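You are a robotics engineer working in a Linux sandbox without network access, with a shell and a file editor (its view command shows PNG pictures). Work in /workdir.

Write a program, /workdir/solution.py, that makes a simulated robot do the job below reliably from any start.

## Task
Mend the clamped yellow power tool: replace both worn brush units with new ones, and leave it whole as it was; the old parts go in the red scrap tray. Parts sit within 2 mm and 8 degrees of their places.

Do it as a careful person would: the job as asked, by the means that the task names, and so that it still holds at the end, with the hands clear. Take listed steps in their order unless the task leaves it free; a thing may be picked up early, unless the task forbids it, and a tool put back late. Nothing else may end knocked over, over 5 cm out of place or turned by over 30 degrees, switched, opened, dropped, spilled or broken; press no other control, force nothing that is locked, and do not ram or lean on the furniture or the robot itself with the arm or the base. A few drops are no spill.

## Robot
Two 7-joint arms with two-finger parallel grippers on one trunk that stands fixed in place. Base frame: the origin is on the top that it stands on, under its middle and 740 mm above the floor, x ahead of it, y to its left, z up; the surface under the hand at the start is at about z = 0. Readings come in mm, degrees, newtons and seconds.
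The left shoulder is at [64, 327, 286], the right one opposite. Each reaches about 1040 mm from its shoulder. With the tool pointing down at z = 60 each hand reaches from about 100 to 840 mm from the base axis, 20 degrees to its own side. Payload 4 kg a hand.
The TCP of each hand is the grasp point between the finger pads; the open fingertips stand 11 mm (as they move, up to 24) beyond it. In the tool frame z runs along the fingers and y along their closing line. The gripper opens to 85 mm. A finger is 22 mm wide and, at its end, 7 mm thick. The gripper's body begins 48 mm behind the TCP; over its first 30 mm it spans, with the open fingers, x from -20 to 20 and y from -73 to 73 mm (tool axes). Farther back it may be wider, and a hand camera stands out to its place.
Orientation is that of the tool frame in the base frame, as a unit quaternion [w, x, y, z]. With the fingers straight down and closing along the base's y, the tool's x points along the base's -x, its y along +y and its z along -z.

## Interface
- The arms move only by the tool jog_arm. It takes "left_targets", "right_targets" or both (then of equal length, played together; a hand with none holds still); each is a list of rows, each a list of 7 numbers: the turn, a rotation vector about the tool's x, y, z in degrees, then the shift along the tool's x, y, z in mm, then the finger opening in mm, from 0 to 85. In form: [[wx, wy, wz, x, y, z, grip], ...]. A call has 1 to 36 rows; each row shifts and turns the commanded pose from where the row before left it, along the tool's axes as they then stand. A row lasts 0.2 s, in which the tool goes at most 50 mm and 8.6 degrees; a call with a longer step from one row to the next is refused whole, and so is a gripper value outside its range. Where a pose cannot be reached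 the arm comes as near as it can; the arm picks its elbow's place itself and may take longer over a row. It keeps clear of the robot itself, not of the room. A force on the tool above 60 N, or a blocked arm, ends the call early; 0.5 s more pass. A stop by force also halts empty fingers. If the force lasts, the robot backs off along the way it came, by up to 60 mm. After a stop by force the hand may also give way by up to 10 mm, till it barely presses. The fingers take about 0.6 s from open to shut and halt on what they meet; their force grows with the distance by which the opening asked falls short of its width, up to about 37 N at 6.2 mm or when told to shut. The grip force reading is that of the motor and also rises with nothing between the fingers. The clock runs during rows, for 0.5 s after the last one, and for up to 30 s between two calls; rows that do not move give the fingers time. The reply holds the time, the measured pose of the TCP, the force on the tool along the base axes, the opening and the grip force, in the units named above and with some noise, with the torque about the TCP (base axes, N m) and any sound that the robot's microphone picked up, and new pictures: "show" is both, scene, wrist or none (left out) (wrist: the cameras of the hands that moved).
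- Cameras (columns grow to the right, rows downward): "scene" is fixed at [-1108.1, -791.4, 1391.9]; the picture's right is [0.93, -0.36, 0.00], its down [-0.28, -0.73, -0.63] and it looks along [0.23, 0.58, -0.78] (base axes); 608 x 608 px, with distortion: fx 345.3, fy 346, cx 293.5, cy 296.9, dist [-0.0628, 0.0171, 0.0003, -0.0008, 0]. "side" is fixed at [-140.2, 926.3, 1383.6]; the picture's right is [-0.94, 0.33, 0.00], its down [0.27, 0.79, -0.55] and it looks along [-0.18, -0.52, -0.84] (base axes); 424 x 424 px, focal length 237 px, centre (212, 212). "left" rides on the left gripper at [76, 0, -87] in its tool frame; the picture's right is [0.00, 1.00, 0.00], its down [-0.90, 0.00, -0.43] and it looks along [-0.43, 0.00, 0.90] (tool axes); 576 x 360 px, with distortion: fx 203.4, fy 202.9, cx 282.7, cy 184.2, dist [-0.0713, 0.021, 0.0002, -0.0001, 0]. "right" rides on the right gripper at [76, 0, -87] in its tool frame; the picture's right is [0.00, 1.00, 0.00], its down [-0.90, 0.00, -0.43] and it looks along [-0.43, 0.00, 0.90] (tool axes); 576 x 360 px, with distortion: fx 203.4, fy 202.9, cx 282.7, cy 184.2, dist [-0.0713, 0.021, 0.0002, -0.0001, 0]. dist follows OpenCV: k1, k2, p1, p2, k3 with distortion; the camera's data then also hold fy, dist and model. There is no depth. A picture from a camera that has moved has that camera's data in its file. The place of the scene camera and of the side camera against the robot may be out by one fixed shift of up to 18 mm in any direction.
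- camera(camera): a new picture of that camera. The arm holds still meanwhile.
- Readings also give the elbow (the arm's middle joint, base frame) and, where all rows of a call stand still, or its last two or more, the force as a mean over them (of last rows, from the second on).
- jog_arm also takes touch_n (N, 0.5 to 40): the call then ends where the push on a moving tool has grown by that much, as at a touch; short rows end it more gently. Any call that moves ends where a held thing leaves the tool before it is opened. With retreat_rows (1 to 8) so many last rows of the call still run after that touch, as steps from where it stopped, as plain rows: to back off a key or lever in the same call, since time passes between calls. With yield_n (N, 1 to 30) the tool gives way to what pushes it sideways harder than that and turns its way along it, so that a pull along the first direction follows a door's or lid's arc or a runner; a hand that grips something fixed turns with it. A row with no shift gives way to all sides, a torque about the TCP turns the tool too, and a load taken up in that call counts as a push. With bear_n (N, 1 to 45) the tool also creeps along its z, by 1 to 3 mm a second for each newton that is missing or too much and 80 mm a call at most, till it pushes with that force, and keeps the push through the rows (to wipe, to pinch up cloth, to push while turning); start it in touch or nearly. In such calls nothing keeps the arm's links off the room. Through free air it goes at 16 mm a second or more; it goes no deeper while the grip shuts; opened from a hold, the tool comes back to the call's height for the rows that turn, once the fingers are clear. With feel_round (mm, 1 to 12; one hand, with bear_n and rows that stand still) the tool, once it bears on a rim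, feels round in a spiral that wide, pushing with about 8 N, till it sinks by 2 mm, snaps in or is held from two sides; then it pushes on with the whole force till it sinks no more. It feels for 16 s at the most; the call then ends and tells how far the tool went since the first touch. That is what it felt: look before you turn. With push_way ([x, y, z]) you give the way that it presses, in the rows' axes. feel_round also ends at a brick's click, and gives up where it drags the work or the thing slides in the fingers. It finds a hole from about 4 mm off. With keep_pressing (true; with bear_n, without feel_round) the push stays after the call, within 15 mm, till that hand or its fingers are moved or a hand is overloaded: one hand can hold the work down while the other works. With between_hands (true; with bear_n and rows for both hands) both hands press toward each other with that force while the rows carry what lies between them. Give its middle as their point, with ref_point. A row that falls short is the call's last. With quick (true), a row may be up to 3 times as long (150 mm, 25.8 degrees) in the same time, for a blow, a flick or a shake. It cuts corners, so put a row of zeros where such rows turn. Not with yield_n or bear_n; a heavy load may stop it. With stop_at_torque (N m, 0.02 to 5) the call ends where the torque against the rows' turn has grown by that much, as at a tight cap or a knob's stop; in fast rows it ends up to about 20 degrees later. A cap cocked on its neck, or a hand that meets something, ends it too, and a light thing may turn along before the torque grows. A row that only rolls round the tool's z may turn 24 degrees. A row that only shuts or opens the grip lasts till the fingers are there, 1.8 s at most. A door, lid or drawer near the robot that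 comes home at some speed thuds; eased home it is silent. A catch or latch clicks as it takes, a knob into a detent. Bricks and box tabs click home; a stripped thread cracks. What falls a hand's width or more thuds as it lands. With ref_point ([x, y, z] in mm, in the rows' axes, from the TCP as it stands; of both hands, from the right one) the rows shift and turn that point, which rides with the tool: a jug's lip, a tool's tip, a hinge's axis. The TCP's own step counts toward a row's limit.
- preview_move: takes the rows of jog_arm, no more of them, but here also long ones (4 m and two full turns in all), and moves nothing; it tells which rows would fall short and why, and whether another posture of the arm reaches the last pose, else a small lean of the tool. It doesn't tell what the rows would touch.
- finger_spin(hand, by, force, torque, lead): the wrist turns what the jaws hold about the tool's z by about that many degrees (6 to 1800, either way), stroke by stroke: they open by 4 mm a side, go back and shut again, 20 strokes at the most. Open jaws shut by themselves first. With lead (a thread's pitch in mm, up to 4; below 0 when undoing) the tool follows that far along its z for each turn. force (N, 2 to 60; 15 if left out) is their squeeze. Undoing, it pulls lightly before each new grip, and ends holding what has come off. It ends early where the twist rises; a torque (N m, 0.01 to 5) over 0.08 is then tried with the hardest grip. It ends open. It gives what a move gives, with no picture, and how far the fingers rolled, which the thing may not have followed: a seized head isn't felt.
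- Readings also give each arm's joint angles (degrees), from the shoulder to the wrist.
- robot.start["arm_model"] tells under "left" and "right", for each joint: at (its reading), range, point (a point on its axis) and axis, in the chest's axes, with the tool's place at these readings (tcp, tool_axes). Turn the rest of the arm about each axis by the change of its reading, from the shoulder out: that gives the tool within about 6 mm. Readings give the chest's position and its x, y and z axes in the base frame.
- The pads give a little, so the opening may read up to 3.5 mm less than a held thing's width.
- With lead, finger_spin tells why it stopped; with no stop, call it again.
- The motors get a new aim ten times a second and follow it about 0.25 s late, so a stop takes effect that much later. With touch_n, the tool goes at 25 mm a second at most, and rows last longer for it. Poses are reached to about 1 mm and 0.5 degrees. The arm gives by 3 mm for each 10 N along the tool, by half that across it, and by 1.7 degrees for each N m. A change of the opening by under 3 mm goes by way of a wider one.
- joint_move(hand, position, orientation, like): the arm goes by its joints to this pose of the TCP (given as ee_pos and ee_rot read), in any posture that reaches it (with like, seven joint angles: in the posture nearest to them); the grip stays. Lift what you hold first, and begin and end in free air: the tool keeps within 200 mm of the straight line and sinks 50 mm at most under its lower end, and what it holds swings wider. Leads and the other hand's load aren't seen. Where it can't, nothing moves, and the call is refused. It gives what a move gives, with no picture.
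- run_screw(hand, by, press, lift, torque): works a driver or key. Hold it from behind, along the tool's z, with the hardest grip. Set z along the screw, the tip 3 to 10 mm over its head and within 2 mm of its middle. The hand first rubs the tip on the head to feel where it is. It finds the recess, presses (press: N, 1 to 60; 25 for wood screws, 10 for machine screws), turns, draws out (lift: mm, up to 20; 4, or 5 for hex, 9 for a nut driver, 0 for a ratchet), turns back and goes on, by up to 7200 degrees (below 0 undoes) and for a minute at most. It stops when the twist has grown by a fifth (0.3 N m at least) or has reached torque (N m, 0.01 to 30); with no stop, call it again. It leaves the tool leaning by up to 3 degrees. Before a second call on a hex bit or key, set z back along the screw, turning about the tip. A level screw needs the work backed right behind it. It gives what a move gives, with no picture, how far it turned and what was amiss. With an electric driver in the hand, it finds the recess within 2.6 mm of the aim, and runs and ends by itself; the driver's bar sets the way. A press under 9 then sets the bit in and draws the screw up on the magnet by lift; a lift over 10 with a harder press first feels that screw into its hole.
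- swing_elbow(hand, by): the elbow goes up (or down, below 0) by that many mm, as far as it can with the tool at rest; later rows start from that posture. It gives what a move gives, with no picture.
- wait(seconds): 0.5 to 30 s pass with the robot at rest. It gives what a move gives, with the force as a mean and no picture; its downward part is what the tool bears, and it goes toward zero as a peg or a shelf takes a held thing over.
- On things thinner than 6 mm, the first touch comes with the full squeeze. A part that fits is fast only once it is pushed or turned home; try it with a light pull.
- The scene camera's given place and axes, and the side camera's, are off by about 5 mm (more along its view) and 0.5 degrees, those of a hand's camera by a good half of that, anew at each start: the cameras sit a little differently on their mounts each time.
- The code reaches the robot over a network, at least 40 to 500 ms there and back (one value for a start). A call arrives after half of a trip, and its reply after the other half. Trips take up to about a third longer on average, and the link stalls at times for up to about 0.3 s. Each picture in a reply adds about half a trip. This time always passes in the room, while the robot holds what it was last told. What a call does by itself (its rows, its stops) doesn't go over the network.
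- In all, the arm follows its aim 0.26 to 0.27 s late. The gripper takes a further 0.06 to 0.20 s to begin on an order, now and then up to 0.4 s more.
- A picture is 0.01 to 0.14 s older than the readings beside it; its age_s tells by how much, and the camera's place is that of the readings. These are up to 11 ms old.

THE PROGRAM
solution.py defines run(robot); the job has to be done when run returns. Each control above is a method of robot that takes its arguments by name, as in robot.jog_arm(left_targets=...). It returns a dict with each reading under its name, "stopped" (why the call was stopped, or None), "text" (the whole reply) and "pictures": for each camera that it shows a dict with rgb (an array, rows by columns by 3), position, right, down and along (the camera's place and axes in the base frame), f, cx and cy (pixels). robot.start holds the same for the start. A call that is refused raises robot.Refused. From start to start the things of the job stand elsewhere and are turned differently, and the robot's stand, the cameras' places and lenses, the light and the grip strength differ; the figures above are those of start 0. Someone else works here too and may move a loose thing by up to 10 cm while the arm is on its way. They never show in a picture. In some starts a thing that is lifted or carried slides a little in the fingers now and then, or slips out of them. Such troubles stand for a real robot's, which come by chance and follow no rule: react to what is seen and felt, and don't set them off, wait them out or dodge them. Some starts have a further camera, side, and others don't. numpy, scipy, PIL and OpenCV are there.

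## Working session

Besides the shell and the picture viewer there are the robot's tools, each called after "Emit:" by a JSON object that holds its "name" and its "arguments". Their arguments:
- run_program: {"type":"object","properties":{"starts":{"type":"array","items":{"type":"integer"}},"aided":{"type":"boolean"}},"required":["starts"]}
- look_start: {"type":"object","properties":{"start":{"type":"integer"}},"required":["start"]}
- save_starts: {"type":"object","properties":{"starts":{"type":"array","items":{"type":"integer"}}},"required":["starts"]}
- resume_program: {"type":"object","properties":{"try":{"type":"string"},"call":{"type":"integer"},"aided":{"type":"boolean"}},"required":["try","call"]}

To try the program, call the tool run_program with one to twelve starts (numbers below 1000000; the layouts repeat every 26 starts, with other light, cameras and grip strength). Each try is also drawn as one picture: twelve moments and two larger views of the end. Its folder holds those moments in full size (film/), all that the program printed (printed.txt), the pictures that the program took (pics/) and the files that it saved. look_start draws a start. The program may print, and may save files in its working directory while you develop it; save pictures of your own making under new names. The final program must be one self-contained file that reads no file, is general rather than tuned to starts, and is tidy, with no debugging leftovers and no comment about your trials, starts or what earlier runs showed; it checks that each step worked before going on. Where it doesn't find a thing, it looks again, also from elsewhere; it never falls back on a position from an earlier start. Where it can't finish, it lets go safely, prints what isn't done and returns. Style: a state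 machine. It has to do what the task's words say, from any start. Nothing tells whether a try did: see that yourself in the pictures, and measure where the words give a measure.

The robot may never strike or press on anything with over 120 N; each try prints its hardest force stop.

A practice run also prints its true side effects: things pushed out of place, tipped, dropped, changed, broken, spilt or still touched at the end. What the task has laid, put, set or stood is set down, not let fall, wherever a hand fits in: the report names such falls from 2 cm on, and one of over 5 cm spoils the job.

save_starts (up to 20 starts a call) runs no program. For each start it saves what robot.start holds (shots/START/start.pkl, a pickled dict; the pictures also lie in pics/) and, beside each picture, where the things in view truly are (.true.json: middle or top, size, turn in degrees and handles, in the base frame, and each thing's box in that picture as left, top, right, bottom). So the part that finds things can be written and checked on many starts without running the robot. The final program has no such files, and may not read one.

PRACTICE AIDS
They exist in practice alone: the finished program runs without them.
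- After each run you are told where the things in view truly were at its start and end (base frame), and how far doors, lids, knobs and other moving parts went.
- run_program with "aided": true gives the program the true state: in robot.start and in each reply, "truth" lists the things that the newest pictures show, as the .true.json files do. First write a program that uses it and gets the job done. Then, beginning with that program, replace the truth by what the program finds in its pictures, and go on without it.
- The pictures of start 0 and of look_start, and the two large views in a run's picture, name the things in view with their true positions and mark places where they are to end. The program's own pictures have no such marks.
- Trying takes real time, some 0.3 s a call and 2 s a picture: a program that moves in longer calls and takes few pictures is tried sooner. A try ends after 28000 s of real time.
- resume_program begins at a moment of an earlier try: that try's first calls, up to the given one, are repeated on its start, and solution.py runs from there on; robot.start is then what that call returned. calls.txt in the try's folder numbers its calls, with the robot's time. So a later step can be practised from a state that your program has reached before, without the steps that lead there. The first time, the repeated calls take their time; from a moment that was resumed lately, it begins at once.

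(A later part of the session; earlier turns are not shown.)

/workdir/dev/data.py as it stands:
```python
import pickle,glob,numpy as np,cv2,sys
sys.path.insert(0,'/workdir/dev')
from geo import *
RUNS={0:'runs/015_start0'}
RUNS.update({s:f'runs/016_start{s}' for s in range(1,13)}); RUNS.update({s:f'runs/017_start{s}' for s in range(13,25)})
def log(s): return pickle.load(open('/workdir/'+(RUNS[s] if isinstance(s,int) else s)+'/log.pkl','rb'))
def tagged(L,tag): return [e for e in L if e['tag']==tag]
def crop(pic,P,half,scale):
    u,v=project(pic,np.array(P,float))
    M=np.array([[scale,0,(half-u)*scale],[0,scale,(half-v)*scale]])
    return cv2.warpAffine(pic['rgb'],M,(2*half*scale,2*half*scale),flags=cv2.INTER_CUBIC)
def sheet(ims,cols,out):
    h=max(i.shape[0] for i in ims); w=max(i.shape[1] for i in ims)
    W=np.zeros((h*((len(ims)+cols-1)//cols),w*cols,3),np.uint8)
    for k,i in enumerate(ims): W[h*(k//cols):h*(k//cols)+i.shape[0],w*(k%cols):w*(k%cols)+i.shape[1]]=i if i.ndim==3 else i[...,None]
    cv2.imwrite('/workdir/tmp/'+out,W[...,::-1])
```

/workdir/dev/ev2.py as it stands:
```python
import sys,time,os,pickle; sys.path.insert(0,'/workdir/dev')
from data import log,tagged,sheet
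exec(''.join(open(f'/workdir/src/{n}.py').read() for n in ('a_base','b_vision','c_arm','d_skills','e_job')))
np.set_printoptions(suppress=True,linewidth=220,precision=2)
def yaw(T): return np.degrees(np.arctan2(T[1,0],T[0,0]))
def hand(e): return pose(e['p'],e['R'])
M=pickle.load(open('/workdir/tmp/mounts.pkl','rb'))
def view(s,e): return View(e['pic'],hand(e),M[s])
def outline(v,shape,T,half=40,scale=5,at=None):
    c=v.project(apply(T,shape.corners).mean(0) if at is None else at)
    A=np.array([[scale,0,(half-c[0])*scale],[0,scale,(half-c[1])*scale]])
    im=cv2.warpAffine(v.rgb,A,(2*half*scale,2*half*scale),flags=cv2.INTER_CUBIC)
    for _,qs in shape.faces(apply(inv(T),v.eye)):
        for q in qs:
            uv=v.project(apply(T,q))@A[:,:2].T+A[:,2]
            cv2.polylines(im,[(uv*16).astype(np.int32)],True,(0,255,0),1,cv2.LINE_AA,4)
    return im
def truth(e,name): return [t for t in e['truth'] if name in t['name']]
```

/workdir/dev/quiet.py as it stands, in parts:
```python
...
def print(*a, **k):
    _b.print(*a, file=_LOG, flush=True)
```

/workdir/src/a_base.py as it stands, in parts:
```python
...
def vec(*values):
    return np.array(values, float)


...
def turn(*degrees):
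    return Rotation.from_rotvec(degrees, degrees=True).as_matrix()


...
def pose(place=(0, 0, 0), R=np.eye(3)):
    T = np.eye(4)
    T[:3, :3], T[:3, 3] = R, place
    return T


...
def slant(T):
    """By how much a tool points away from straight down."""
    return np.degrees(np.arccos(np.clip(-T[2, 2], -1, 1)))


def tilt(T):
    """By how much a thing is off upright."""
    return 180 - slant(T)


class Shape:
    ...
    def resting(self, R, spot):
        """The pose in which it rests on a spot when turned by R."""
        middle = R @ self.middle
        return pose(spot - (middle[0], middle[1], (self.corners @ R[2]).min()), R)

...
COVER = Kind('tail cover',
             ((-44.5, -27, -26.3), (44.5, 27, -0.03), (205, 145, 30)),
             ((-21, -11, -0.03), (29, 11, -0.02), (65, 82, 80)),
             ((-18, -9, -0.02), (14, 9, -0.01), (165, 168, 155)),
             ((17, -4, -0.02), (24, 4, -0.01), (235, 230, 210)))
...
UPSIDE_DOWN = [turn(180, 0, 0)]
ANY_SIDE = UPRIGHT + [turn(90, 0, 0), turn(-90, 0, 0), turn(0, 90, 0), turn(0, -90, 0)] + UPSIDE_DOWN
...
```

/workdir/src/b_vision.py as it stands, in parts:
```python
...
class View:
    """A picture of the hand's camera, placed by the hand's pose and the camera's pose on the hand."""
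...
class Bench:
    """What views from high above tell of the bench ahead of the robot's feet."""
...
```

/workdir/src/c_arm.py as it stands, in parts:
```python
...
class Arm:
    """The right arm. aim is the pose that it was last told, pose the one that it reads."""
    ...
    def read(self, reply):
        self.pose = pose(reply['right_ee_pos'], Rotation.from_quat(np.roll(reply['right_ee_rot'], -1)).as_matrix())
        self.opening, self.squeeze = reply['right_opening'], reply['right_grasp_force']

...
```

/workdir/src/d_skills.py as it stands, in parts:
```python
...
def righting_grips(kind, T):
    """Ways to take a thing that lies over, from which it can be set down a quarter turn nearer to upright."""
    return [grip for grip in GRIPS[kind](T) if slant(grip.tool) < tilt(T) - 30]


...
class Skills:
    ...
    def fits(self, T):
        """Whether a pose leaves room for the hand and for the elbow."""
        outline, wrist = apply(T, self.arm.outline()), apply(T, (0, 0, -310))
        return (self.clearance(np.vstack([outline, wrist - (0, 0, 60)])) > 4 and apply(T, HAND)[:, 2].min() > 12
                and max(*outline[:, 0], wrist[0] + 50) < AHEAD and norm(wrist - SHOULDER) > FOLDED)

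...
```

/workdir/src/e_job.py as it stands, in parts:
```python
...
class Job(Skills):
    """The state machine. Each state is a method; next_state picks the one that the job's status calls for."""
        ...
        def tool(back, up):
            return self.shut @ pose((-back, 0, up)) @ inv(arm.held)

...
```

```bash
cd /workdir; n=$(grep -n DROP runs/029_start22/log.txt | cut -d: -f1); sed -n "$n,+120p" runs/029_start22/log.txt | cut -c1-170 | grep -v "^   #.* n3  "
```

```text
   DROP at [179. -55. 128.]
   #46 t90 n10  [178.7 -55.5 129.1] yaw 75.0 z[-0. -0. -1.] f [0.4, 0.3, -0.5] open 41.5 0.1  
== fetch_cover cover=astray ['worn', 'worn'] scrapped=0 real 121 tail[[179,-54],[179,-54]] new [[-7,153],[-5,198]] scra[[32,-207]]
   #48 t92 n5  [179.2 -55.1 150.8] yaw 75.0 z[-0. -0. -1.] f [-0.4, 0.0, 0.3] open 41.5 0.0  
   #49 t96 n18  [213.9 -54.1 150.5] yaw 179.7 z[ 0. -0. -1.] f [0.3, 0.1, -0.2] open 41.5 0.1  
   look 10 | tail [272.0, -63.0, 12.0] y-98.0 t180 | worn [168.0, 17.0, 59.0] y-90.0 t0 | worn [134.0, 17.0, 59.0] y90.0 t0 | red  [31.0, -210.0, 11.0] y-93.0 t0
      match tail cover 
      match tail cover 
   #52 t99 n8  [214.2 -53.  276. ] yaw 179.7 z[ 0. -0. -1.] f [0.0, 0.0, 0.4] open 41.5 0.1  
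   look 11 | tail [272.0, -63.0, 12.0] y-98.0 t180 | worn [168.0, 17.0, 59.0] y-90.0 t0 | worn [134.0, 17.0, 59.0] y90.0 t0 | red  [31.0, -210.0, 11.0] y-93.0 t0
      scan tail cover 0.66 [275. -65.] | 0.50 [154. 180.]
      suggested tail cover [275. -65.]
   #55 t103 n8  [310.5 -64.4 275.6] yaw -179.9 z[ 0. -0. -1.] f [0.1, 0.1, 0.0] open 41.5 0.1  
   #56 t110 n36 {'touch_n': 8} [310.4 -64.7  99.3] yaw -179.9 z[ 0. -0. -1.] f [0.0, -0.5, 0.3] open 41.5 0.0  
   #57 t112 n2 {'touch_n': 8} [310.2 -65.   95.6] yaw -179.9 z[ 0. -0. -1.] f [0.2, 0.4, 0.5] open 41.5 0.1  
   look 12 | tail [272.0, -63.0, 12.0] y-98.0 t180 | red  [31.0, -210.0, 11.0] y-93.0 t0
      match tail cover 0.77 [271.1 -64.8  -0. ] yaw 75.0 z[ 0. -0. -1.]
   #60 t114 n4  [310.3 -64.4 110.7] yaw -179.9 z[ 0. -0. -1.] f [0.2, 0.8, -0.1] open 41.5 0.0  
   #62 t119 n14  [271.9 -64.3 110.1] yaw -105.1 z[ 0. -0. -1.] f [0.5, -0.4, 0.3] open 71.6 0.0  
   #63 t122 n9 {'touch_n': 8} [271.4 -64.1  72.2] yaw -105.1 z[ 0. -0. -1.] f [-0.2, 0.4, -0.2] open 71.6 0.2  
   look 13 | new  [-3.0, 154.0, 17.0] y-92.0 t0 | new  [-1.0, 198.0, 17.0] y-84.0 t0 | tail [272.0, -63.0, 12.0] y-98.0 t180 | worn [134.0, 17.0, 59.0] y90.0 t0 | red  [3
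      match tail cover 0.70 [271.1 -64.8  -0. ] yaw -100.0 z[-0.  0. -1.]
      fit 2v [271.2 -64.8  -0. ] yaw -98.1 z[-0.  0. -1.] q 0.62 moved [ 0.  -0.1 -0. ]
   #66 t127 n13 {'touch_n': 4} [270.9 -65.4  27.6] yaw -98.1 z[ 0. -0. -1.] f [0.4, -0.7, -0.8] open 71.6 0.1  
   look 14 | tail [272.0, -63.0, 12.0] y-98.0 t180 | worn [134.0, 17.0, 59.0] y90.0 t0 | red  [31.0, -210.0, 11.0] y-93.0 t0
      fit 1v [271.5 -65.2  -0. ] yaw 82.5 z[-0.  0. -1.] q 0.61 moved [-0.3  0.3  0. ]
   #69 t131 n2  [270.9 -65.4  27.8] yaw -98.1 z[ 0. -0. -1.] f [0.4, -0.3, 0.7] open 57.5 40.1  
   #70 t133 n5  [270.6 -64.4  42.2] yaw -98.1 z[ 0. -0. -1.] f [0.2, -0.8, -1.0] open 57.5 39.9  
== set_aside cover=astray ['worn', 'worn'] scrapped=0 real 173 tail[[179,-54]] new [[-7,153],[-5,198]] scra[[32,-207]]
   #72 t135 n7  [271.3 -65.4 110.4] yaw -98.1 z[ 0. -0. -1.] f [-0.1, -0.3, 0.3] open 57.5 39.4  
   #73 t139 n13  [ 318.9 -348.3  110.8] yaw -90.0 z[-0.  0. -1.] f [-0.9, 0.2, -0.4] open 57.5 39.6  
   #74 t142 n14 {'touch_n': 8} [ 318.1 -348.6   50.2] yaw -90.0 z[-0.  0. -1.] f [-0.2, 0.3, -0.7] open 57.5 39.8  
   #75 t145 n16 {'touch_n': 3} [ 318.2 -349.5   28.2] yaw -90.0 z[-0.  0. -1.] f [0.4, 0.7, -0.5] open 57.5 39.5 stopped in row 9 (right hand): the force 
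   #77 t148 n6  [ 317.8 -348.5   58.2] yaw -90.0 z[-0.  0. -1.] f [0.5, -0.4, 0.8] open 73.6 0.1  
== take_again cover=astray ['worn', 'worn'] scrapped=0 real 187 tail[[318,-348],[179,-54]] new [[-7,153],[-5,198]] scra[[32,-207]]
   #79 t150 n6  [ 317.5 -349.1  110.1] yaw -90.0 z[-0.  0. -1.] f [-0.6, 0.0, 0.5] open 73.6 0.1  
   #81 t154 n10  [ 318.3 -337.4  110. ] yaw -89.9 z[ 0.   -0.71 -0.71] f [-0.2, -0.3, -0.2] open 72.4 0.2  
   #82 t158 n15 {'touch_n': 8} [ 318.2 -337.8   43.7] yaw -89.9 z[ 0.   -0.71 -0.71] f [-0.7, 0.9, -0.5] open 72.4 0.0  
   #83 t160 n6 {'touch_n': 4} [ 317.6 -337.7   24.2] yaw -89.9 z[ 0.   -0.71 -0.71] f [0.2, 0.0, 0.1] open 72.4 0.1  
   #85 t163 n2  [ 317.6 -337.8   24.4] yaw -89.8 z[ 0.   -0.71 -0.71] f [0.0, -0.1, 0.1] open 58.0 40.3  
   #86 t165 n5  [ 318.  -337.6   37.2] yaw -89.8 z[ 0.   -0.71 -0.71] f [0.9, 0.2, -0.2] open 58.0 39.9  
== set_aside cover=astray ['worn', 'worn'] scrapped=0 real 202 tail[[179,-54]] new [[-7,153],[-5,198]] scra[[32,-207]]
   #89 t168 n6  [ 294.  -313.8   46.2] yaw -89.7 z[ 0.   -0.71 -0.71] f [-0.3, 0.3, -0.7] open 58.0 39.7  
   #90 t171 n16 {'touch_n': 3} [ 293.8 -314.2   24.2] yaw -89.7 z[ 0.   -0.71 -0.71] f [0.7, 0.4, 0.3] open 58.0 39.9 stopped in row 10 (right hand): the forc 
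   #92 t175 n6  [ 293.9 -292.9   45.1] yaw -89.7 z[ 0.   -0.71 -0.71] f [0.9, 0.5, 0.8] open 74.8 0.1  
== take_again cover=astray ['worn', 'worn'] scrapped=0 real 210 tail[[294,-324],[179,-54]] new [[-7,153],[-5,198]] scra[[32,-207]]
   #95 t179 n5  [ 294.1 -313.5   45.3] yaw -89.7 z[ 0.   -0.71 -0.71] f [-0.2, 0.1, 0.3] open 72.9 0.0  
   #96 t180 n2  [ 294.3 -313.7   42.9] yaw -89.7 z[ 0.   -0.71 -0.71] f [0.0, 0.6, 0.1] open 72.9 0.1  
   #97 t182 n6 {'touch_n': 4} [ 293.7 -312.9   23.1] yaw -90.4 z[-0.   -0.71 -0.71] f [0.3, -0.7, 0.2] open 72.9 0.0  
   #99 t185 n2  [ 293.7 -313.    23.3] yaw -90.4 z[-0.   -0.71 -0.71] f [0.3, -0.1, 0.6] open 58.1 39.7  
   #100 t186 n5  [ 294.3 -314.3   36.6] yaw -90.2 z[-0.   -0.71 -0.71] f [-0.6, 0.5, -0.1] open 58.1 40.0  
== set_aside cover=astray ['worn', 'worn'] scrapped=0 real 218 tail[[179,-54]] new [[-7,153],[-5,198]] scra[[32,-207]]
   #103 t189 n1  [ 294.4 -312.7   44.9] yaw -90.0 z[ 0.01 -0.7  -0.71] f [-1.3, -1.2, -0.5] open 58.1 39.2  
   #104 t192 n16 {'touch_n': 3} [ 293.6 -313.2   23.8] yaw -90.0 z[ 0.   -0.71 -0.71] f [0.7, 0.5, 0.5] open 58.1 40.0 stopped in row 10 (right hand): the forc 
   #106 t195 n6  [ 294.1 -291.4   45. ] yaw -90.0 z[ 0.   -0.71 -0.71] f [-0.4, -0.1, -0.1] open 74.6 0.2  
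== take_again cover=astray ['worn', 'worn'] scrapped=0 real 224 tail[[294,-324],[179,-54]] new [[-7,153],[-5,198]] scra[[32,-207]]
   #109 t199 n5  [ 294.4 -313.9   44.6] yaw -90.0 z[ 0.   -0.71 -0.71] f [-0.9, 0.4, -0.4] open 71.7 0.1  
   #110 t200 n2  [ 294.4 -314.3   42.4] yaw -90.1 z[ 0.   -0.71 -0.71] f [0.3, -1.2, 0.1] open 71.7 0.0  
   #111 t202 n6 {'touch_n': 4} [ 293.9 -313.9   22.4] yaw -89.7 z[-0.01 -0.7  -0.71] f [0.4, 0.8, -0.1] open 71.7 0.1  
   #113 t205 n2  [ 293.9 -314.    22.5] yaw -89.4 z[-0.   -0.7  -0.71] f [-0.1, 0.6, 0.5] open 57.7 39.4  
   #114 t207 n5  [ 293.9 -313.9   37.3] yaw -89.4 z[-0.   -0.7  -0.71] f [0.5, 0.7, -0.2] open 57.7 39.4  
== set_aside cover=astray ['worn', 'worn'] scrapped=0 real 233 tail[[179,-54]] new [[-7,153],[-5,198]] scra[[32,-207]]
   #117 t211 n16 {'touch_n': 3} [ 293.8 -313.8   22.7] yaw -89.4 z[-0.   -0.7  -0.71] f [-0.2, 0.0, 0.4] open 57.7 39.7 stopped in row 10 (right hand): the forc 
   #119 t215 n6  [ 293.6 -293.1   43.6] yaw -89.4 z[-0.   -0.7  -0.71] f [-0.8, 0.2, 0.0] open 73.9 0.1  
== take_again cover=astray ['worn', 'worn'] scrapped=0 real 239 tail[[294,-324],[179,-54]] new [[-7,153],[-5,198]] scra[[32,-207]]
   #122 t218 n5  [ 294.  -314.4   43.8] yaw -89.8 z[ 0.   -0.71 -0.71] f [0.2, -0.1, 0.3] open 73.0 0.1  
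   #123 t219 n1  [ 294.  -314.1   42.7] yaw -89.8 z[ 0.   -0.71 -0.71] f [0.3, -0.5, -0.1] open 73.0 0.0  
   #124 t221 n6 {'touch_n': 4} [ 294.7 -314.8   22.8] yaw -89.8 z[ 0.   -0.71 -0.71] f [-0.7, -0.1, 0.2] open 73.0 0.0  
   #126 t224 n2  [ 294.6 -314.8   22.9] yaw -89.8 z[ 0.   -0.71 -0.71] f [0.8, 0.1, 1.1] open 57.7 39.6  
   #127 t226 n5  [ 293.9 -314.4   37.4] yaw -89.8 z[ 0.   -0.71 -0.71] f [-0.3, -0.3, 0.0] open 57.7 40.2  
== set_aside cover=astray ['worn', 'worn'] scrapped=0 real 247 tail[[179,-54]] new [[-7,153],[-5,198]] scra[[32,-207]]
   #130 t230 n16 {'touch_n': 3} [ 294.  -314.3   23.1] yaw -89.8 z[ 0.   -0.71 -0.71] f [-0.5, -0.1, 0.7] open 57.7 40.2 stopped in row 10 (right hand): the forc 
   #132 t233 n6  [ 294.  -292.7   44.2] yaw -89.8 z[ 0.   -0.71 -0.71] f [-0.1, -0.2, -0.1] open 73.7 0.2  
== take_again cover=astray ['worn', 'worn'] scrapped=0 real 254 tail[[294,-324],[179,-54]] new [[-7,153],[-5,198]] scra[[32,-207]]
   #135 t237 n5  [ 294.5 -314.4   44.6] yaw -89.8 z[ 0.   -0.71 -0.71] f [0.3, -0.7, -0.1] open 72.7 0.0  
   #136 t238 n1  [ 294.3 -313.9   43.1] yaw -89.8 z[ 0.   -0.71 -0.71] f [-0.4, -0.1, -0.4] open 72.7 0.0  
   #137 t240 n6 {'touch_n': 4} [ 294.1 -314.4   23.2] yaw -89.8 z[ 0.   -0.71 -0.71] f [-0.2, -0.7, -0.1] open 72.7 0.1  
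   #139 t242 n2  [ 294.  -314.5   23.3] yaw -89.8 z[ 0.   -0.71 -0.71] f [-0.1, 0.1, 0.5] open 58.2 40.1  
   #140 t244 n5  [ 294.1 -314.2   36.7] yaw -89.8 z[ 0.   -0.71 -0.71] f [-0.1, 0.3, -0.8] open 58.2 39.4  
== set_aside cover=astray ['worn', 'worn'] scrapped=0 real 262 tail[[179,-54]] new [[-7,153],[-5,198]] scra[[32,-207]]
   #143 t248 n16 {'touch_n': 3} [ 294.1 -314.2   23.5] yaw -89.8 z[ 0.   -0.71 -0.71] f [0.6, 1.1, 0.9] open 58.2 39.5 stopped in row 10 (right hand): the forc 
   #145 t252 n6  [ 294.4 -292.7   44.2] yaw -89.8 z[ 0.   -0.71 -0.71] f [-0.1, 0.2, 0.2] open 74.5 0.1  
== take_again cover=astray ['worn', 'worn'] scrapped=0 real 268 tail[[294,-324],[179,-54]] new [[-7,153],[-5,198]] scra[[32,-207]]
   #148 t256 n5  [ 294.5 -314.6   44.9] yaw -89.8 z[ 0.   -0.71 -0.71] f [0.3, 0.0, 0.1] open 72.2 0.0  
   #149 t257 n2  [ 293.6 -314.2   43.1] yaw -89.8 z[ 0.   -0.71 -0.71] f [-0.5, -0.7, 0.0] open 72.2 0.0  
   #150 t259 n6 {'touch_n': 4} [ 293.5 -314.3   22.8] yaw -89.8 z[ 0.   -0.71 -0.71] f [-0.3, 0.6, -0.6] open 72.2 0.0  
   #152 t262 n2  [ 293.6 -314.2   23.1] yaw -89.8 z[ 0.   -0.71 -0.71] f [-0.8, 0.3, 1.5] open 58.0 39.7  
   #153 t264 n5  [ 293.5 -313.9   36.9] yaw -89.8 z[ 0.   -0.71 -0.71] f [0.0, -0.2, 0.1] open 58.0 39.8  
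== set_aside cover=astray ['worn', 'worn'] scrapped=0 real 276 tail[[179,-54]] new [[-7,153],[-5,198]] scra[[32,-207]]
   #156 t268 n16 {'touch_n': 3} [ 293.8 -313.8   23.1] yaw -89.8 z[ 0.   -0.71 -0.71] f [0.0, -1.2, 0.7] open 58.0 39.8 stopped in row 10 (right hand): the forc 
   #158 t271 n6  [ 293.8 -292.7   44.6] yaw -89.8 z[ 0.   -0.71 -0.71] f [0.7, -0.3, -0.4] open 74.9 0.1  
== take_again cover=astray ['worn', 'worn'] scrapped=0 real 284 tail[[294,-324],[179,-54]] new [[-7,153],[-5,198]] scra[[32,-207]]
```

```bash
cd /workdir; n=$(grep -n DROP runs/029_start2/log.txt | cut -d: -f1); sed -n "$n,+260p" runs/029_start2/log.txt | cut -c1-170 | grep -v "^   #.* n[23]  " | grep -n "==\|look\|match\|fit\|stopped\|refused" | head -90
```

```text
3:== check_pockets cover=parked ['empty', 'empty'] scrapped=2 real 269 tail[[318,-324]] new [[113,122],[1,228]] scra[[30,-211]]
6:   look 20 | tail [315.0, -323.0, 12.0] y-180.0 t0 | red  [31.0, -210.0, 11.0] y-93.0 t0
9:== fetch_unit cover=parked ['empty', 'empty'] scrapped=2 real 274 tail[[318,-324]] new [[113,122],[1,228]] scra[[30,-211]]
12:   look 21 | new  [39.0, 168.0, 16.0] y128.0 t90 | tail [315.0, -323.0, 12.0] y-180.0 t0 | red  [31.0, -210.0, 11.0] y-93.0 t0
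13:      match new brush unit 
14:      match new brush unit 
17:   look 22 | new  [39.0, 168.0, 16.0] y128.0 t90 | new  [-1.0, 228.0, 17.0] y-76.0 t0 | tail [315.0, -323.0, 12.0] y-180.0 t0 | worn [50.0, -217.0, 17.0] y-93.0 t0 | worn
22:   look 23 | new  [39.0, 168.0, 16.0] y128.0 t90 | new  [-1.0, 228.0, 17.0] y-76.0 t0 | tail [315.0, -323.0, 12.0] y-180.0 t0 | red  [31.0, -210.0, 11.0] y-93.0 t0
23:      match new brush unit 0.78 [ 52.6 173.2   7.8] yaw 120.0 z[0.87 0.5  0.  ]
27:   look 24 | new  [39.0, 168.0, 16.0] y128.0 t90 | new  [-1.0, 228.0, 17.0] y-76.0 t0 | tail [315.0, -323.0, 12.0] y-180.0 t0 | red  [31.0, -210.0, 11.0] y-93.0 t0
28:      match new brush unit 0.65 [ 55.3 175.7   7.8] yaw 120.0 z[0.87 0.5  0.  ]
29:      fit 2v [ 49.8 173.7  16.2] yaw 123.0 z[0.84 0.55 0.  ] q 0.94 moved [ 1.   8.4 -5.8]
31:   look 25 | new  [39.0, 168.0, 16.0] y128.0 t90 | new  [-1.0, 228.0, 17.0] y-76.0 t0 | tail [315.0, -323.0, 12.0] y-180.0 t0 | red  [31.0, -210.0, 11.0] y-93.0 t0
32:      fit 1v [ 49.9 173.6  16.2] yaw 121.6 z[0.85 0.52 0.  ] q 0.92 moved [-0.1  0.   0.1]
34:== set_aside cover=parked ['empty', 'empty'] scrapped=2 real 337 tail[[318,-324]] new [[1,228]] scra[[30,-211]]
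35:      previews refused 2 right hand would fall short: row 16, 17, 18, 19 (row 16: joint 6, 7 at its end (1 is at the shoulder); short by 21.0 mm and 2.0 degrees; another 
40:   #163 t334 n16 {'touch_n': 3} [ 439.8 -350.6   32.5] yaw -89.8 z[-0.01  0.   -1.  ] f [0.6, -0.1, 0.7] open 14.4 27.9 stopped in row 9 (right hand): the force 
42:== take_again cover=parked ['empty', 'empty'] scrapped=2 real 363 tail[[318,-324]] new [[438,-348],[1,228]] scra[[30,-211]]
48:== set_aside cover=parked ['empty', 'empty'] scrapped=2 real 375 tail[[318,-324]] new [[1,228]] scra[[30,-211]]
49:      previews refused 1 right hand would fall short: row 16, 17, 18, 19 (row 16: joint 2, 6, 7 at its end (1 is at the shoulder); short by 4.0 mm and 13.0 degrees; anoth
53:   #180 t371 n16 {'touch_n': 3} [ 388.6 -401.2   28.8] yaw 89.8 z[-0.   -0.71 -0.71] f [0.3, 0.7, 0.9] open 14.5 27.7 stopped in row 10 (right hand): the forc 
55:== fetch_unit cover=parked ['empty', 'empty'] scrapped=2 real 396 tail[[318,-324]] new [[390,-420],[1,228]] scra[[30,-211]]
58:   look 26 | new  [389.0, -420.0, 13.0] y90.0 t0 | tail [315.0, -323.0, 12.0] y-180.0 t0
61:      previews refused 1 right hand would fall short: row 17, 18, 19 (row 17: the arm would meet the other arm; short by 29.0 mm and 3.0 degrees; no clear posture reaches
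65:   look 27 | new  [-1.0, 228.0, 17.0] y-76.0 t0 | tail [315.0, -323.0, 12.0] y-180.0 t0 | red  [31.0, -210.0, 11.0] y-93.0 t0
66:      match new brush unit 0.80 [  2.  229.   24.5] yaw -165.0 z[0. 0. 1.]
69:   look 28 | new  [-1.0, 228.0, 17.0] y-76.0 t0 | tail [315.0, -323.0, 12.0] y-180.0 t0 | red  [31.0, -210.0, 11.0] y-93.0 t0
70:      match new brush unit 0.83 [  2.2 228.1  24.5] yaw -170.0 z[0. 0. 1.]
71:      fit 2v [  0.8 228.   27.8] yaw -166.0 z[0. 0. 1.] q 0.89 moved [ 1.4 -0.2  3.3]
73:   look 29 | new  [-1.0, 228.0, 17.0] y-76.0 t0 | tail [315.0, -323.0, 12.0] y-180.0 t0 | red  [31.0, -210.0, 11.0] y-93.0 t0
74:      fit 1v [  0.9 227.8  27.8] yaw -165.9 z[0. 0. 1.] q 0.85 moved [-0.1  0.2  0. ]
76:== seat_unit cover=parked ['empty', 'empty'] scrapped=2 real 453 tail[[318,-324]] scra[[30,-211]]
80:   look 30 | new  [389.0, -420.0, 13.0] y90.0 t0 | new  [166.0, 17.0, 92.0] y-90.0 t1 | tail [315.0, -323.0, 12.0] y-180.0 t0 | worn [50.0, -217.0, 17.0] y-93.0 t0 | worn
81:      fit 1v [168.1  16.4 103.7] yaw 179.8 z[0.   0.01 1.  ] q 0.88 moved [-0.  -0.   0.3]
83:   #210 t442 n10 {'touch_n': 6} [172.4  16.5  86.1] yaw 179.8 z[ 0.  0. -1.] f [0.6, 0.3, 0.4] open 16.2 27.7 stopped in row 10 (right hand): the forc 
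84:   #211 t444 n6 {'touch_n': 10} [172.3  16.6  86. ] yaw 179.9 z[ 0. -0. -1.] f [0.8, 0.1, 0.8] open 16.2 27.4 stopped in row 5 (right hand): the force 
86:== press_unit cover=parked ['loose', 'empty'] scrapped=2 real 475 tail[[318,-324]] scra[[30,-211]]
89:   #218 t456 n11 {'touch_n': 12} [171.   17.3  94.9] yaw 179.9 z[ 0.  0. -1.] f [-0.1, -0.2, 1.3] open 0.0 18.0 stopped in row 11 (right hand): the forc 
92:== check_pockets cover=parked ['new', 'empty'] scrapped=2 real 485 tail[[318,-324]] scra[[30,-211]]
95:   look 31 | new  [168.0, 17.0, 59.0] y-90.0 t0 | tail [315.0, -323.0, 12.0] y-180.0 t0 | red  [31.0, -210.0, 11.0] y-93.0 t0
98:== fetch_unit cover=parked ['new', 'empty'] scrapped=2 real 494 tail[[318,-324]] scra[[30,-211]]
101:   look 32 | new  [389.0, -420.0, 13.0] y90.0 t0 | new  [168.0, 17.0, 59.0] y-90.0 t0 | tail [315.0, -323.0, 12.0] y-180.0 t0 | worn [50.0, -217.0, 17.0] y-93.0 t0 | worn
103:   look 33 | new  [389.0, -420.0, 13.0] y90.0 t0 | new  [168.0, 17.0, 59.0] y-90.0 t0 | tail [315.0, -323.0, 12.0] y-180.0 t0 | worn [50.0, -217.0, 17.0] y-93.0 t0 | worn
111:   look 34 | new  [168.0, 17.0, 59.0] y-90.0 t0 | tail [315.0, -323.0, 12.0] y-180.0 t0 | worn [50.0, -217.0, 17.0] y-93.0 t0 | worn [20.0, -215.0, 17.0] y90.0 t0 | red  
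113:   look 35 | new  [168.0, 17.0, 59.0] y-90.0 t0 | tail [315.0, -323.0, 12.0] y-180.0 t0 | worn [50.0, -217.0, 17.0] y-93.0 t0 | worn [20.0, -215.0, 17.0] y90.0 t0 | red  
122:   look 36 | new  [389.0, -420.0, 13.0] y90.0 t0 | tail [315.0, -323.0, 12.0] y-180.0 t0
124:   look 37 | new  [389.0, -420.0, 13.0] y90.0 t0 | tail [315.0, -323.0, 12.0] y-180.0 t0
129:   look 38 | new  [389.0, -420.0, 13.0] y90.0 t0 | new  [168.0, 17.0, 59.0] y-90.0 t0 | tail [315.0, -323.0, 12.0] y-180.0 t0 | worn [50.0, -217.0, 17.0] y-93.0 t0 | red 
131:   look 39 | new  [389.0, -420.0, 13.0] y90.0 t0 | new  [168.0, 17.0, 59.0] y-90.0 t0 | tail [315.0, -323.0, 12.0] y-180.0 t0 | worn [50.0, -217.0, 17.0] y-93.0 t0
135:      previews refused 10 right hand would fall short: row 10, 11, 12, 13, 14, 15, 16, 17, 18, 19 (row 10: joint 6, 7 at its end (1 is at the shoulder); short by 17.0 mm 
139:   look 40 | tail [315.0, -323.0, 12.0] y-180.0 t0
140:      match new brush unit 
141:      match new brush unit 0.51 [ 155.5 -878.4   24.5] yaw -90.0 z[0. 0. 1.]
144:   #273 t596 n12 {'touch_n': 8} [ 155.6 -875.3   73.4] yaw -89.8 z[-0.  0. -1.] f [0.4, 1.7, 0.2] open 31.8 0.0 stopped in row 10 (right hand): the forc 
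146:== retreat cover=parked ['new', 'empty'] scrapped=2 real 663 tail[[318,-324]] new [[156,-880]] scra[[30,-211]]
149:== fetch_unit cover=parked ['new', 'empty'] scrapped=2 real 671 tail[[318,-324]] new [[156,-880]] scra[[30,-211]]
150:      previews refused 1 right hand would fall short: row 11, 12, 13, 14, 15, 16, 17 (row 11: joint 7 at its end (1 is at the shoulder); short by 2.0 mm and 4.0 degrees; 
154:   look 41 | tail [315.0, -323.0, 12.0] y-180.0 t0
155:      match new brush unit 
156:      match new brush unit 
158:   look 42 | new  [389.0, -420.0, 13.0] y90.0 t0 | tail [315.0, -323.0, 12.0] y-180.0 t0
162:      previews refused 40 right hand would fall short: row 10, 11, 12, 13, 14, 15, 16, 17, 18, 19 (row 10: the arm would meet the robot's body; short by 18.0 mm and 8.0 d
167:   look 43 | new  [168.0, 17.0, 59.0] y-90.0 t0 | tail [315.0, -323.0, 12.0] y-180.0 t0 | worn [50.0, -217.0, 17.0] y-93.0 t0 | worn [20.0, -215.0, 17.0] y90.0 t0 | red  
169:   look 44 | new  [168.0, 17.0, 59.0] y-90.0 t0 | tail [315.0, -323.0, 12.0] y-180.0 t0 | worn [50.0, -217.0, 17.0] y-93.0 t0 | worn [20.0, -215.0, 17.0] y90.0 t0 | red  
175:      previews refused 30 right hand would fall short: row 17, 18, 19 (row 17: joint 6, 7 at its end (1 is at the shoulder); short by 4.0 mm and 3.0 degrees; another post
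179:   look 45 | new  [389.0, -420.0, 13.0] y90.0 t0 | tail [315.0, -323.0, 12.0] y-180.0 t0
181:   look 46 | new  [389.0, -420.0, 13.0] y90.0 t0 | tail [315.0, -323.0, 12.0] y-180.0 t0
186:   look 47 | new  [389.0, -420.0, 13.0] y90.0 t0 | new  [168.0, 17.0, 59.0] y-90.0 t0 | tail [315.0, -323.0, 12.0] y-180.0 t0 | worn [50.0, -217.0, 17.0] y-93.0 t0 | red 
188:   look 48 | new  [389.0, -420.0, 13.0] y90.0 t0 | new  [168.0, 17.0, 59.0] y-90.0 t0 | tail [315.0, -323.0, 12.0] y-180.0 t0 | worn [50.0, -217.0, 17.0] y-93.0 t0
192:      previews refused 1 right hand would fall short: row 16, 17 (row 16: the arm would meet the other arm; short by 24.0 mm and 0.0 degrees; no clear posture reaches the
194:   look 49 | new  [389.0, -420.0, 13.0] y90.0 t0 | new  [168.0, 17.0, 59.0] y-90.0 t0 | tail [315.0, -323.0, 12.0] y-180.0 t0 | worn [50.0, -217.0, 17.0] y-93.0 t0
200:   look 50 | new  [389.0, -420.0, 13.0] y90.0 t0 | tail [315.0, -323.0, 12.0] y-180.0 t0 | red  [31.0, -210.0, 11.0] y-93.0 t0
201:      match new brush unit 
202:      match new brush unit 0.49 [ 282.  -303.4    8.7] yaw -90.0 z[-0. -1.  0.]
203:== fetch_unit cover=parked ['new', 'empty'] scrapped=2 real 952 tail[[318,-324]] scra[[30,-211]]
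206:   look 51 | new  [389.0, -420.0, 13.0] y90.0 t0 | new  [168.0, 17.0, 59.0] y-90.0 t0 | tail [315.0, -323.0, 12.0] y-180.0 t0 | worn [50.0, -217.0, 17.0] y-93.0 t0 | worn
208:   look 52 | new  [389.0, -420.0, 13.0] y90.0 t0 | new  [168.0, 17.0, 59.0] y-90.0 t0 | tail [315.0, -323.0, 12.0] y-180.0 t0 | worn [50.0, -217.0, 17.0] y-93.0 t0 | worn
214:      previews refused 4 right hand would fall short: row 5, 6, 7, 8, 9, 10, 11, 12, 13, 14, 15, 16, 17, 18, 19 (row 5: joint 4 at its end (1 is at the shoulder); short b
218:   look 53 | tail [315.0, -323.0, 12.0] y-180.0 t0 | red  [31.0, -210.0, 11.0] y-93.0 t0
219:      match new brush unit 
220:      match new brush unit 
222:      previews refused 24 right hand would fall short: row 4, 5, 6, 7, 8, 9, 10, 11, 12, 13, 14, 15, 16, 17, 18, 19 (row 4: the arm would meet the robot's body; short by 
225:   look 54 | new  [389.0, -420.0, 13.0] y90.0 t0 | tail [315.0, -323.0, 12.0] y-180.0 t0
227:   look 55 | new  [389.0, -420.0, 13.0] y90.0 t0 | tail [315.0, -323.0, 12.0] y-180.0 t0
232:   look 56 | new  [389.0, -420.0, 13.0] y90.0 t0 | new  [168.0, 17.0, 59.0] y-90.0 t0 | tail [315.0, -323.0, 12.0] y-180.0 t0 | worn [50.0, -217.0, 17.0] y-93.0 t0 | red 
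234:   look 57 | new  [389.0, -420.0, 13.0] y90.0 t0 | new  [168.0, 17.0, 59.0] y-90.0 t0 | tail [315.0, -323.0, 12.0] y-180.0 t0 | worn [50.0, -217.0, 17.0] y-93.0 t0
238:      previews refused 1 right hand would fall short: row 16, 17 (row 16: the arm would meet the other arm; short by 24.0 mm and 0.0 degrees; no clear posture reaches the
240:   look 58 | new  [389.0, -420.0, 13.0] y90.0 t0 | new  [168.0, 17.0, 59.0] y-90.0 t0 | tail [315.0, -323.0, 12.0] y-180.0 t0 | worn [50.0, -217.0, 17.0] y-93.0 t0
```

```bash
cd /workdir; n=$(grep -n DROP runs/029_start25/log.txt | cut -d: -f1); sed -n "$n,+45p" runs/029_start25/log.txt | cut -c1-170 | grep -v "^   #.* n3  "
```

```text
   DROP at [164. -25. 128.]
   #202 t375 n19  [164.6 -23.4 128.1] yaw 82.3 z[-0.02  0.01 -1.  ] f [0.1, 0.0, -0.4] open 41.9 0.0  
== fetch_cover cover=astray ['new', 'new'] scrapped=2 real 401 tail[[164,-23],[164,-23]] scra[[30,-213]]
   #204 t377 n5  [165.2 -24.8 150.8] yaw 82.3 z[-0.02  0.01 -1.  ] f [-0.4, -0.1, -0.6] open 41.9 0.2  
   #205 t381 n17  [199.8 -24.3 151.1] yaw 179.9 z[-0. -0. -1.] f [0.0, 1.1, 0.4] open 41.9 0.0  
   look 30 | new  [133.0, 17.0, 59.0] y90.0 t0 | new  [168.0, 17.0, 59.0] y-90.0 t0 | tail [267.0, -2.0, 12.0] y-98.0 t180 | worn [52.0, -219.0, 17.0] y-93.0 t0 | red  [3
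      match tail cover 
      match tail cover 
   #208 t384 n8  [199.6 -24.5 276. ] yaw 179.8 z[-0.  0. -1.] f [1.3, 0.9, 0.6] open 41.9 0.2  
   look 31 | new  [133.0, 17.0, 59.0] y90.0 t0 | new  [168.0, 17.0, 59.0] y-90.0 t0 | tail [267.0, -2.0, 12.0] y-98.0 t180 | worn [52.0, -219.0, 17.0] y-93.0 t0 | worn [1
      scan tail cover 0.63 [268.  -6.]
      suggested tail cover [268.  -6.]
   #211 t388 n8  [303.9 -57.5 275.3] yaw 179.9 z[ 0.    0.37 -0.93] f [0.6, -0.9, -0.6] open 41.9 0.0  
   #212 t395 n32 {'touch_n': 8} [303.8 -56.9 125.1] yaw 180.0 z[ 0.    0.37 -0.93] f [-0.2, -0.7, -0.2] open 41.9 0.0  
   look 32 | new  [168.0, 17.0, 59.0] y-90.0 t0 | tail [267.0, -2.0, 12.0] y-98.0 t180 | red  [31.0, -210.0, 11.0] y-93.0 t0
      match tail cover 0.75 [268.6  -1.8  -0. ] yaw 75.0 z[ 0. -0. -1.]
   #215 t398 n8  [303.7 -56.7 224.6] yaw 179.9 z[-0.    0.38 -0.93] f [-0.4, 0.1, -0.3] open 41.9 0.1  
   #217 t404 n15  [269.3  -2.2 224.5] yaw -105.2 z[-0.  0. -1.] f [0.1, 0.6, -0.2] open 72.1 0.0  
   #218 t411 n32 {'touch_n': 8} [268.1  -2.3  74.6] yaw -104.8 z[-0.  0. -1.] f [-0.4, -0.2, 0.0] open 72.1 0.0  
   look 33 | new  [133.0, 17.0, 59.0] y90.0 t0 | new  [168.0, 17.0, 59.0] y-90.0 t0 | tail [267.0, -2.0, 12.0] y-98.0 t180 | red  [31.0, -210.0, 11.0] y-93.0 t0
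      match tail cover 0.76 [268.6  -1.8  -0. ] yaw 80.0 z[ 0. -0. -1.]
      fit 2v [266.9  -2.9  -0. ] yaw 81.6 z[ 0. -0. -1.] q 0.79 moved [-1.3 -1.5  0. ]
   #221 t416 n13 {'touch_n': 4} [267.   -3.   42.4] yaw -98.6 z[-0.  0. -1.] f [-0.1, -0.1, -0.3] open 72.1 0.1 stopped in row 10 (right hand): the forc 
== fetch_cover cover=astray ['new', 'new'] scrapped=2 real 440 tail[[269,-2],[164,-23]] scra[[30,-213]]
   #223 t419 n10  [265.6  -3.7 223.6] yaw -98.6 z[-0.  0. -1.] f [-0.2, 0.6, -0.3] open 72.1 0.1  
   #224 t423 n15  [304.1 -52.  223.9] yaw -179.7 z[ 0.    0.37 -0.93] f [-0.3, 0.2, 0.4] open 72.1 0.1  
   #225 t428 n21 {'touch_n': 8} [303.6 -52.7 126. ] yaw -179.7 z[ 0.    0.37 -0.93] f [-0.3, 0.3, 0.9] open 72.1 0.1  
   look 34 | new  [168.0, 17.0, 59.0] y-90.0 t0 | tail [267.0, -2.0, 12.0] y-98.0 t180 | red  [31.0, -210.0, 11.0] y-93.0 t0
      match tail cover 0.75 [268.6  -1.8  -0. ] yaw 75.0 z[ 0. -0. -1.]
   #228 t431 n8  [303.9 -52.4 224.3] yaw -179.7 z[ 0.    0.37 -0.93] f [0.5, 0.4, -0.8] open 72.1 0.1  
   #229 t435 n14  [269.3  -2.2 224.9] yaw -104.8 z[-0.  0. -1.] f [-0.4, -0.8, 0.3] open 72.1 0.1  
   #230 t442 n32 {'touch_n': 8} [268.9  -2.5  72.5] yaw -104.8 z[-0.  0. -1.] f [0.4, 0.0, 0.8] open 72.1 0.0  
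   look 35 | new  [133.0, 17.0, 59.0] y90.0 t0 | new  [168.0, 17.0, 59.0] y-90.0 t0 | tail [267.0, -2.0, 12.0] y-98.0 t180 | red  [31.0, -210.0, 11.0] y-93.0 t0
      match tail cover 0.75 [268.6  -1.8  -0. ] yaw 80.0 z[ 0. -0. -1.]
      fit 2v [267.   -2.6  -0. ] yaw 81.5 z[ 0. -0. -1.] q 0.78 moved [-1.1 -1.5  0. ]
   #233 t447 n13 {'touch_n': 4} [266.1  -3.8  40.6] yaw -98.5 z[ 0. -0. -1.] f [0.7, -0.5, 0.5] open 72.1 0.0 stopped in row 10 (right hand): the forc 
== fetch_cover cover=astray ['new', 'new'] scrapped=2 real 465 tail[[269,-2],[164,-23]] scra[[30,-213]]
   #235 t450 n10  [266.7  -2.8 224.4] yaw -98.5 z[ 0.  0. -1.] f [-0.2, 0.5, -0.4] open 72.1 0.1  
   #236 t454 n15  [304.6 -51.7 224.6] yaw -179.6 z[-0.    0.37 -0.93] f [1.1, 0.1, -0.5] open 72.1 0.0  
   #237 t459 n21 {'touch_n': 8} [304.2 -52.7 126. ] yaw -179.7 z[-0.    0.37 -0.93] f [-0.1, -0.2, 0.2] open 72.1 0.1  
   look 36 | new  [168.0, 17.0, 59.0] y-90.0 t0 | tail [267.0, -2.0, 12.0] y-98.0 t180 | red  [31.0, -210.0, 11.0] y-93.0 t0
      match tail cover 0.75 [268.6  -1.8  -0. ] yaw 75.0 z[ 0. -0. -1.]
      match tail cover 0.75 [268.6  -1.8  -0. ] yaw 75.0 z[ 0. -0. -1.]
```

```bash
cd /workdir; n=$(grep -n "look 26" runs/029_start2/log.txt | cut -d: -f1); sed -n "$((n-4)),+6p" runs/029_start2/log.txt | cut -c1-250; n=$(grep -n "look 32" runs/029_start2/log.txt | cut -d: -f1); sed -n "$n,+48p" runs/029_start2/log.txt | cut -c1-250 | grep -v "^   #"
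cat > /tmp/t15.py <<'E'
exec(open('/workdir/dev/ev2.py').read())
def mk(d):
    L=log(d); j=Job.__new__(Job); j.arm=Arm.__new__(Arm); j.arm.opening=57; j.arm.load=None
    j.home=pose((151,5.7,82.4),turn(0,0,90)); vs=[View(e['pic'],hand(e),e['mount']) for e in L[:2]]; j.bench=Bench(vs,j.home); return j,L
j,L=mk('runs/029_start22')
T0=COVER.resting(turn(0,0,90)@UPSIDE_DOWN[0],vec(318,-348,0))
for g in righting_grips(COVER,T0):
    print('grip',(T0@g.tool)[:3,2],j.fits(T0@g.tool))
    for st in ANY_SIDE:
        for y in (0,90,180,270):
            T=COVER.resting(turn(0,0,90+y)@st,vec(318,-348,0)); tool=T@inv(g.held)
            if slant(tool)<52: print('  ',round(tilt(T)),y,tool[:3,2],j.fits(tool),[(j.fits(T@h.tool),(T@h.tool)[:3,2].round(1)) for h in righting_grips(COVER,T)])
ims=[]
for d in ('runs/029_start22','runs/029_start2'):
    j,L=mk(d); ims.append(np.dstack([np.uint8(j.bench.height*0.85),np.uint8(np.minimum(j.bench.room*2,255)),np.uint8(j.bench.room*0)])[::-1,::-1])
cv2.imwrite('/workdir/tmp/ud.png',cv2.resize(np.vstack(ims),None,fx=2.5,fy=2.5,interpolation=0)[...,::-1])
E
python3 /tmp/t15.py
```

```text
   #182 t374 n6  [ 388.6 -380.2   49.7] yaw 89.8 z[-0.   -0.71 -0.71] f [-0.3, 0.3, -0.3] open 30.2 0.0  
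== fetch_unit cover=parked ['empty', 'empty'] scrapped=2 real 396 tail[[318,-324]] new [[390,-420],[1,228]] scra[[30,-211]]
   #184 t378 n10  [ 388.5 -379.4  218.7] yaw 89.9 z[-0.   -0.71 -0.71] f [-0.6, 0.5, 0.7] open 30.2 0.1  
   #185 t381 n10  [ 390.3 -454.4  219.9] yaw 90.0 z[ 0. -0. -1.] f [-0.5, -0.1, -0.1] open 30.2 0.0  
   look 26 | new  [389.0, -420.0, 13.0] y90.0 t0 | tail [315.0, -323.0, 12.0] y-180.0 t0
      scan new brush unit 0.73 [ 388. -422.] | 0.62 [ 354. -351.] | 0.57 [ 285. -351.] | 0.53 [ 323. -350.] | 0.50 [ 570. -589.]
      suggested new brush unit [ 389. -422.]
   look 32 | new  [389.0, -420.0, 13.0] y90.0 t0 | new  [168.0, 17.0, 59.0] y-90.0 t0 | tail [315.0, -323.0, 12.0] y-180.0 t0 | worn [50.0, -217.0, 17.0] y-93.0 t0 | worn [20.0, -215.0, 17.0] y90.0 t0 | red  [31.0, -210.0, 11.0] y-93.0 t0
   look 33 | new  [389.0, -420.0, 13.0] y90.0 t0 | new  [168.0, 17.0, 59.0] y-90.0 t0 | tail [315.0, -323.0, 12.0] y-180.0 t0 | worn [50.0, -217.0, 17.0] y-93.0 t0 | worn [20.0, -215.0, 17.0] y90.0 t0 | red  [31.0, -210.0, 11.0] y-93.0 t0
      scan new brush unit 0.82 [ 386. -419.] | 0.65 [133. -31.] | 0.65 [349. 339.] | 0.62 [ 277. -287.] | 0.61 [171.  18.] | 0.60 [107.  95.]
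      changes new brush unit [  43. -221.] [ 328. -341.] [ 393. -423.] [ 451. -597.]
      scan new brush unit 0.84 [ 385. -419.] | 0.68 [171.  29.] | 0.64 [351. 364.] | 0.63 [132. -23.] | 0.62 [286. 339.] | 0.62 [ 276. -290.]
      changes new brush unit [  26. -217.] [  50. -221.] [ 151. -550.] [ 160. -593.] [ 151. -513.] [ 327. -337.] [ 397. -432.] [483. 196.] [508. 215.]
      suggested new brush unit [ 386. -418.] [ 402. -443.]
   look 34 | new  [168.0, 17.0, 59.0] y-90.0 t0 | tail [315.0, -323.0, 12.0] y-180.0 t0 | worn [50.0, -217.0, 17.0] y-93.0 t0 | worn [20.0, -215.0, 17.0] y90.0 t0 | red  [31.0, -210.0, 11.0] y-93.0 t0
   look 35 | new  [168.0, 17.0, 59.0] y-90.0 t0 | tail [315.0, -323.0, 12.0] y-180.0 t0 | worn [50.0, -217.0, 17.0] y-93.0 t0 | worn [20.0, -215.0, 17.0] y90.0 t0 | red  [31.0, -210.0, 11.0] y-93.0 t0
      scan new brush unit 0.68 [158.  27.] | 0.57 [156. 136.] | 0.56 [186. 101.] | 0.55 [120. -29.] | 0.53 [110. 139.] | 0.52 [203. 323.]
      changes new brush unit [ -6. 235.] [ -1. 191.]
      scan new brush unit 0.72 [187.  89.] | 0.59 [119. -43.] | 0.54 [102. 165.] | 0.51 [202. 276.]
      changes new brush unit [ -6. 232.] [ -0. 187.] [141.  58.]
      suggested new brush unit
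   look 36 | new  [389.0, -420.0, 13.0] y90.0 t0 | tail [315.0, -323.0, 12.0] y-180.0 t0
   look 37 | new  [389.0, -420.0, 13.0] y90.0 t0 | tail [315.0, -323.0, 12.0] y-180.0 t0
      scan new brush unit 0.84 [ 388. -420.] | 0.69 [ 281. -287.] | 0.65 [ 347. -285.] | 0.65 [437. -16.] | 0.64 [ 325. -286.] | 0.63 [283.  37.]
      scan new brush unit 0.83 [ 389. -418.] | 0.69 [ 281. -290.] | 0.66 [ 347. -289.] | 0.63 [ 315. -289.] | 0.63 [ 315. -341.] | 0.61 [266. 341.]
      suggested new brush unit [ 389. -420.]
   look 38 | new  [389.0, -420.0, 13.0] y90.0 t0 | new  [168.0, 17.0, 59.0] y-90.0 t0 | tail [315.0, -323.0, 12.0] y-180.0 t0 | worn [50.0, -217.0, 17.0] y-93.0 t0 | red  [31.0, -210.0, 11.0] y-93.0 t0
   look 39 | new  [389.0, -420.0, 13.0] y90.0 t0 | new  [168.0, 17.0, 59.0] y-90.0 t0 | tail [315.0, -323.0, 12.0] y-180.0 t0 | worn [50.0, -217.0, 17.0] y-93.0 t0
      scan new brush unit 0.89 [ 386. -419.] | 0.63 [126. 176.] | 0.63 [166. 179.] | 0.58 [137. -25.] | 0.57 [ 347. -856.] | 0.56 [286. 176.]
      scan new brush unit 0.89 [ 388. -423.] | 0.61 [134. -24.] | 0.60 [ 155. -867.] | 0.59 [171. -21.] | 0.56 [ 349. -855.] | 0.55 [287. 185.]
      suggested new brush unit [ 389. -423.] [ 155. -868.]
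      previews refused 10 right hand would fall short: row 10, 11, 12, 13, 14, 15, 16, 17, 18, 19 (row 10: joint 6, 7 at its end (1 is at the shoulder); short by 17.0 mm and 1.0 degrees;
   look 40 | tail [315.0, -323.0, 12.0] y-180.0 t0
      match new brush unit 
      match new brush unit 0.51 [ 155.5 -878.4   24.5] yaw -90.0 z[0. 0. 1.]
== retreat cover=parked ['new', 'empty'] scrapped=2 real 663 tail[[318,-324]] new [[156,-880]] scra[[30,-211]]
grip [-0.   -0.71 -0.71] True
   90 0 [-0.   -0.71 -0.71] True [(np.False_, array([ 0. ,  0.7, -0.7]))]
   90 90 [ 0.71 -0.   -0.71] False [(np.False_, array([-0.7, -0. , -0.7]))]
   90 180 [ 0.    0.71 -0.71] False [(np.True_, array([-0. , -0.7, -0.7]))]
   90 270 [-0.71  0.   -0.71] False [(np.False_, array([ 0.7, -0. , -0.7]))]
   180 0 [-0.   -0.71 -0.71] True [(np.True_, array([-0. , -0.7, -0.7])), (np.False_, array([ 0. ,  0.7, -0.7]))]
   180 90 [ 0.71 -0.   -0.71] False [(np.False_, array([ 0.7, -0. , -0.7])), (np.False_, array([-0.7,  0. , -0.7]))]
   180 180 [ 0.    0.71 -0.71] False [(np.False_, array([ 0. ,  0.7, -0.7])), (np.True_, array([-0. , -0.7, -0.7]))]
   180 270 [-0.71  0.   -0.71] False [(np.False_, array([-0.7,  0. , -0.7])), (np.False_, array([ 0.7, -0. , -0.7]))]
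grip [ 0.    0.71 -0.71] False
   90 0 [ 0.    0.71 -0.71] False [(np.True_, array([-0. , -0.7, -0.7]))]
   90 90 [-0.71  0.   -0.71] False [(np.False_, array([ 0.7, -0. , -0.7]))]
   90 180 [-0.   -0.71 -0.71] True [(np.False_, array([ 0. ,  0.7, -0.7]))]
   90 270 [ 0.71 -0.   -0.71] False [(np.False_, array([-0.7,  0. , -0.7]))]
   180 0 [ 0.    0.71 -0.71] False [(np.True_, array([-0. , -0.7, -0.7])), (np.False_, array([ 0. ,  0.7, -0.7]))]
   180 90 [-0.71  0.   -0.71] False [(np.False_, array([ 0.7, -0. , -0.7])), (np.False_, array([-0.7,  0. , -0.7]))]
   180 180 [-0.   -0.71 -0.71] True [(np.False_, array([ 0. ,  0.7, -0.7])), (np.True_, array([-0. , -0.7, -0.7]))]
   180 270 [ 0.71 -0.   -0.71] False [(np.False_, array([-0.7,  0. , -0.7])), (np.False_, array([ 0.7, -0. , -0.7]))]
```

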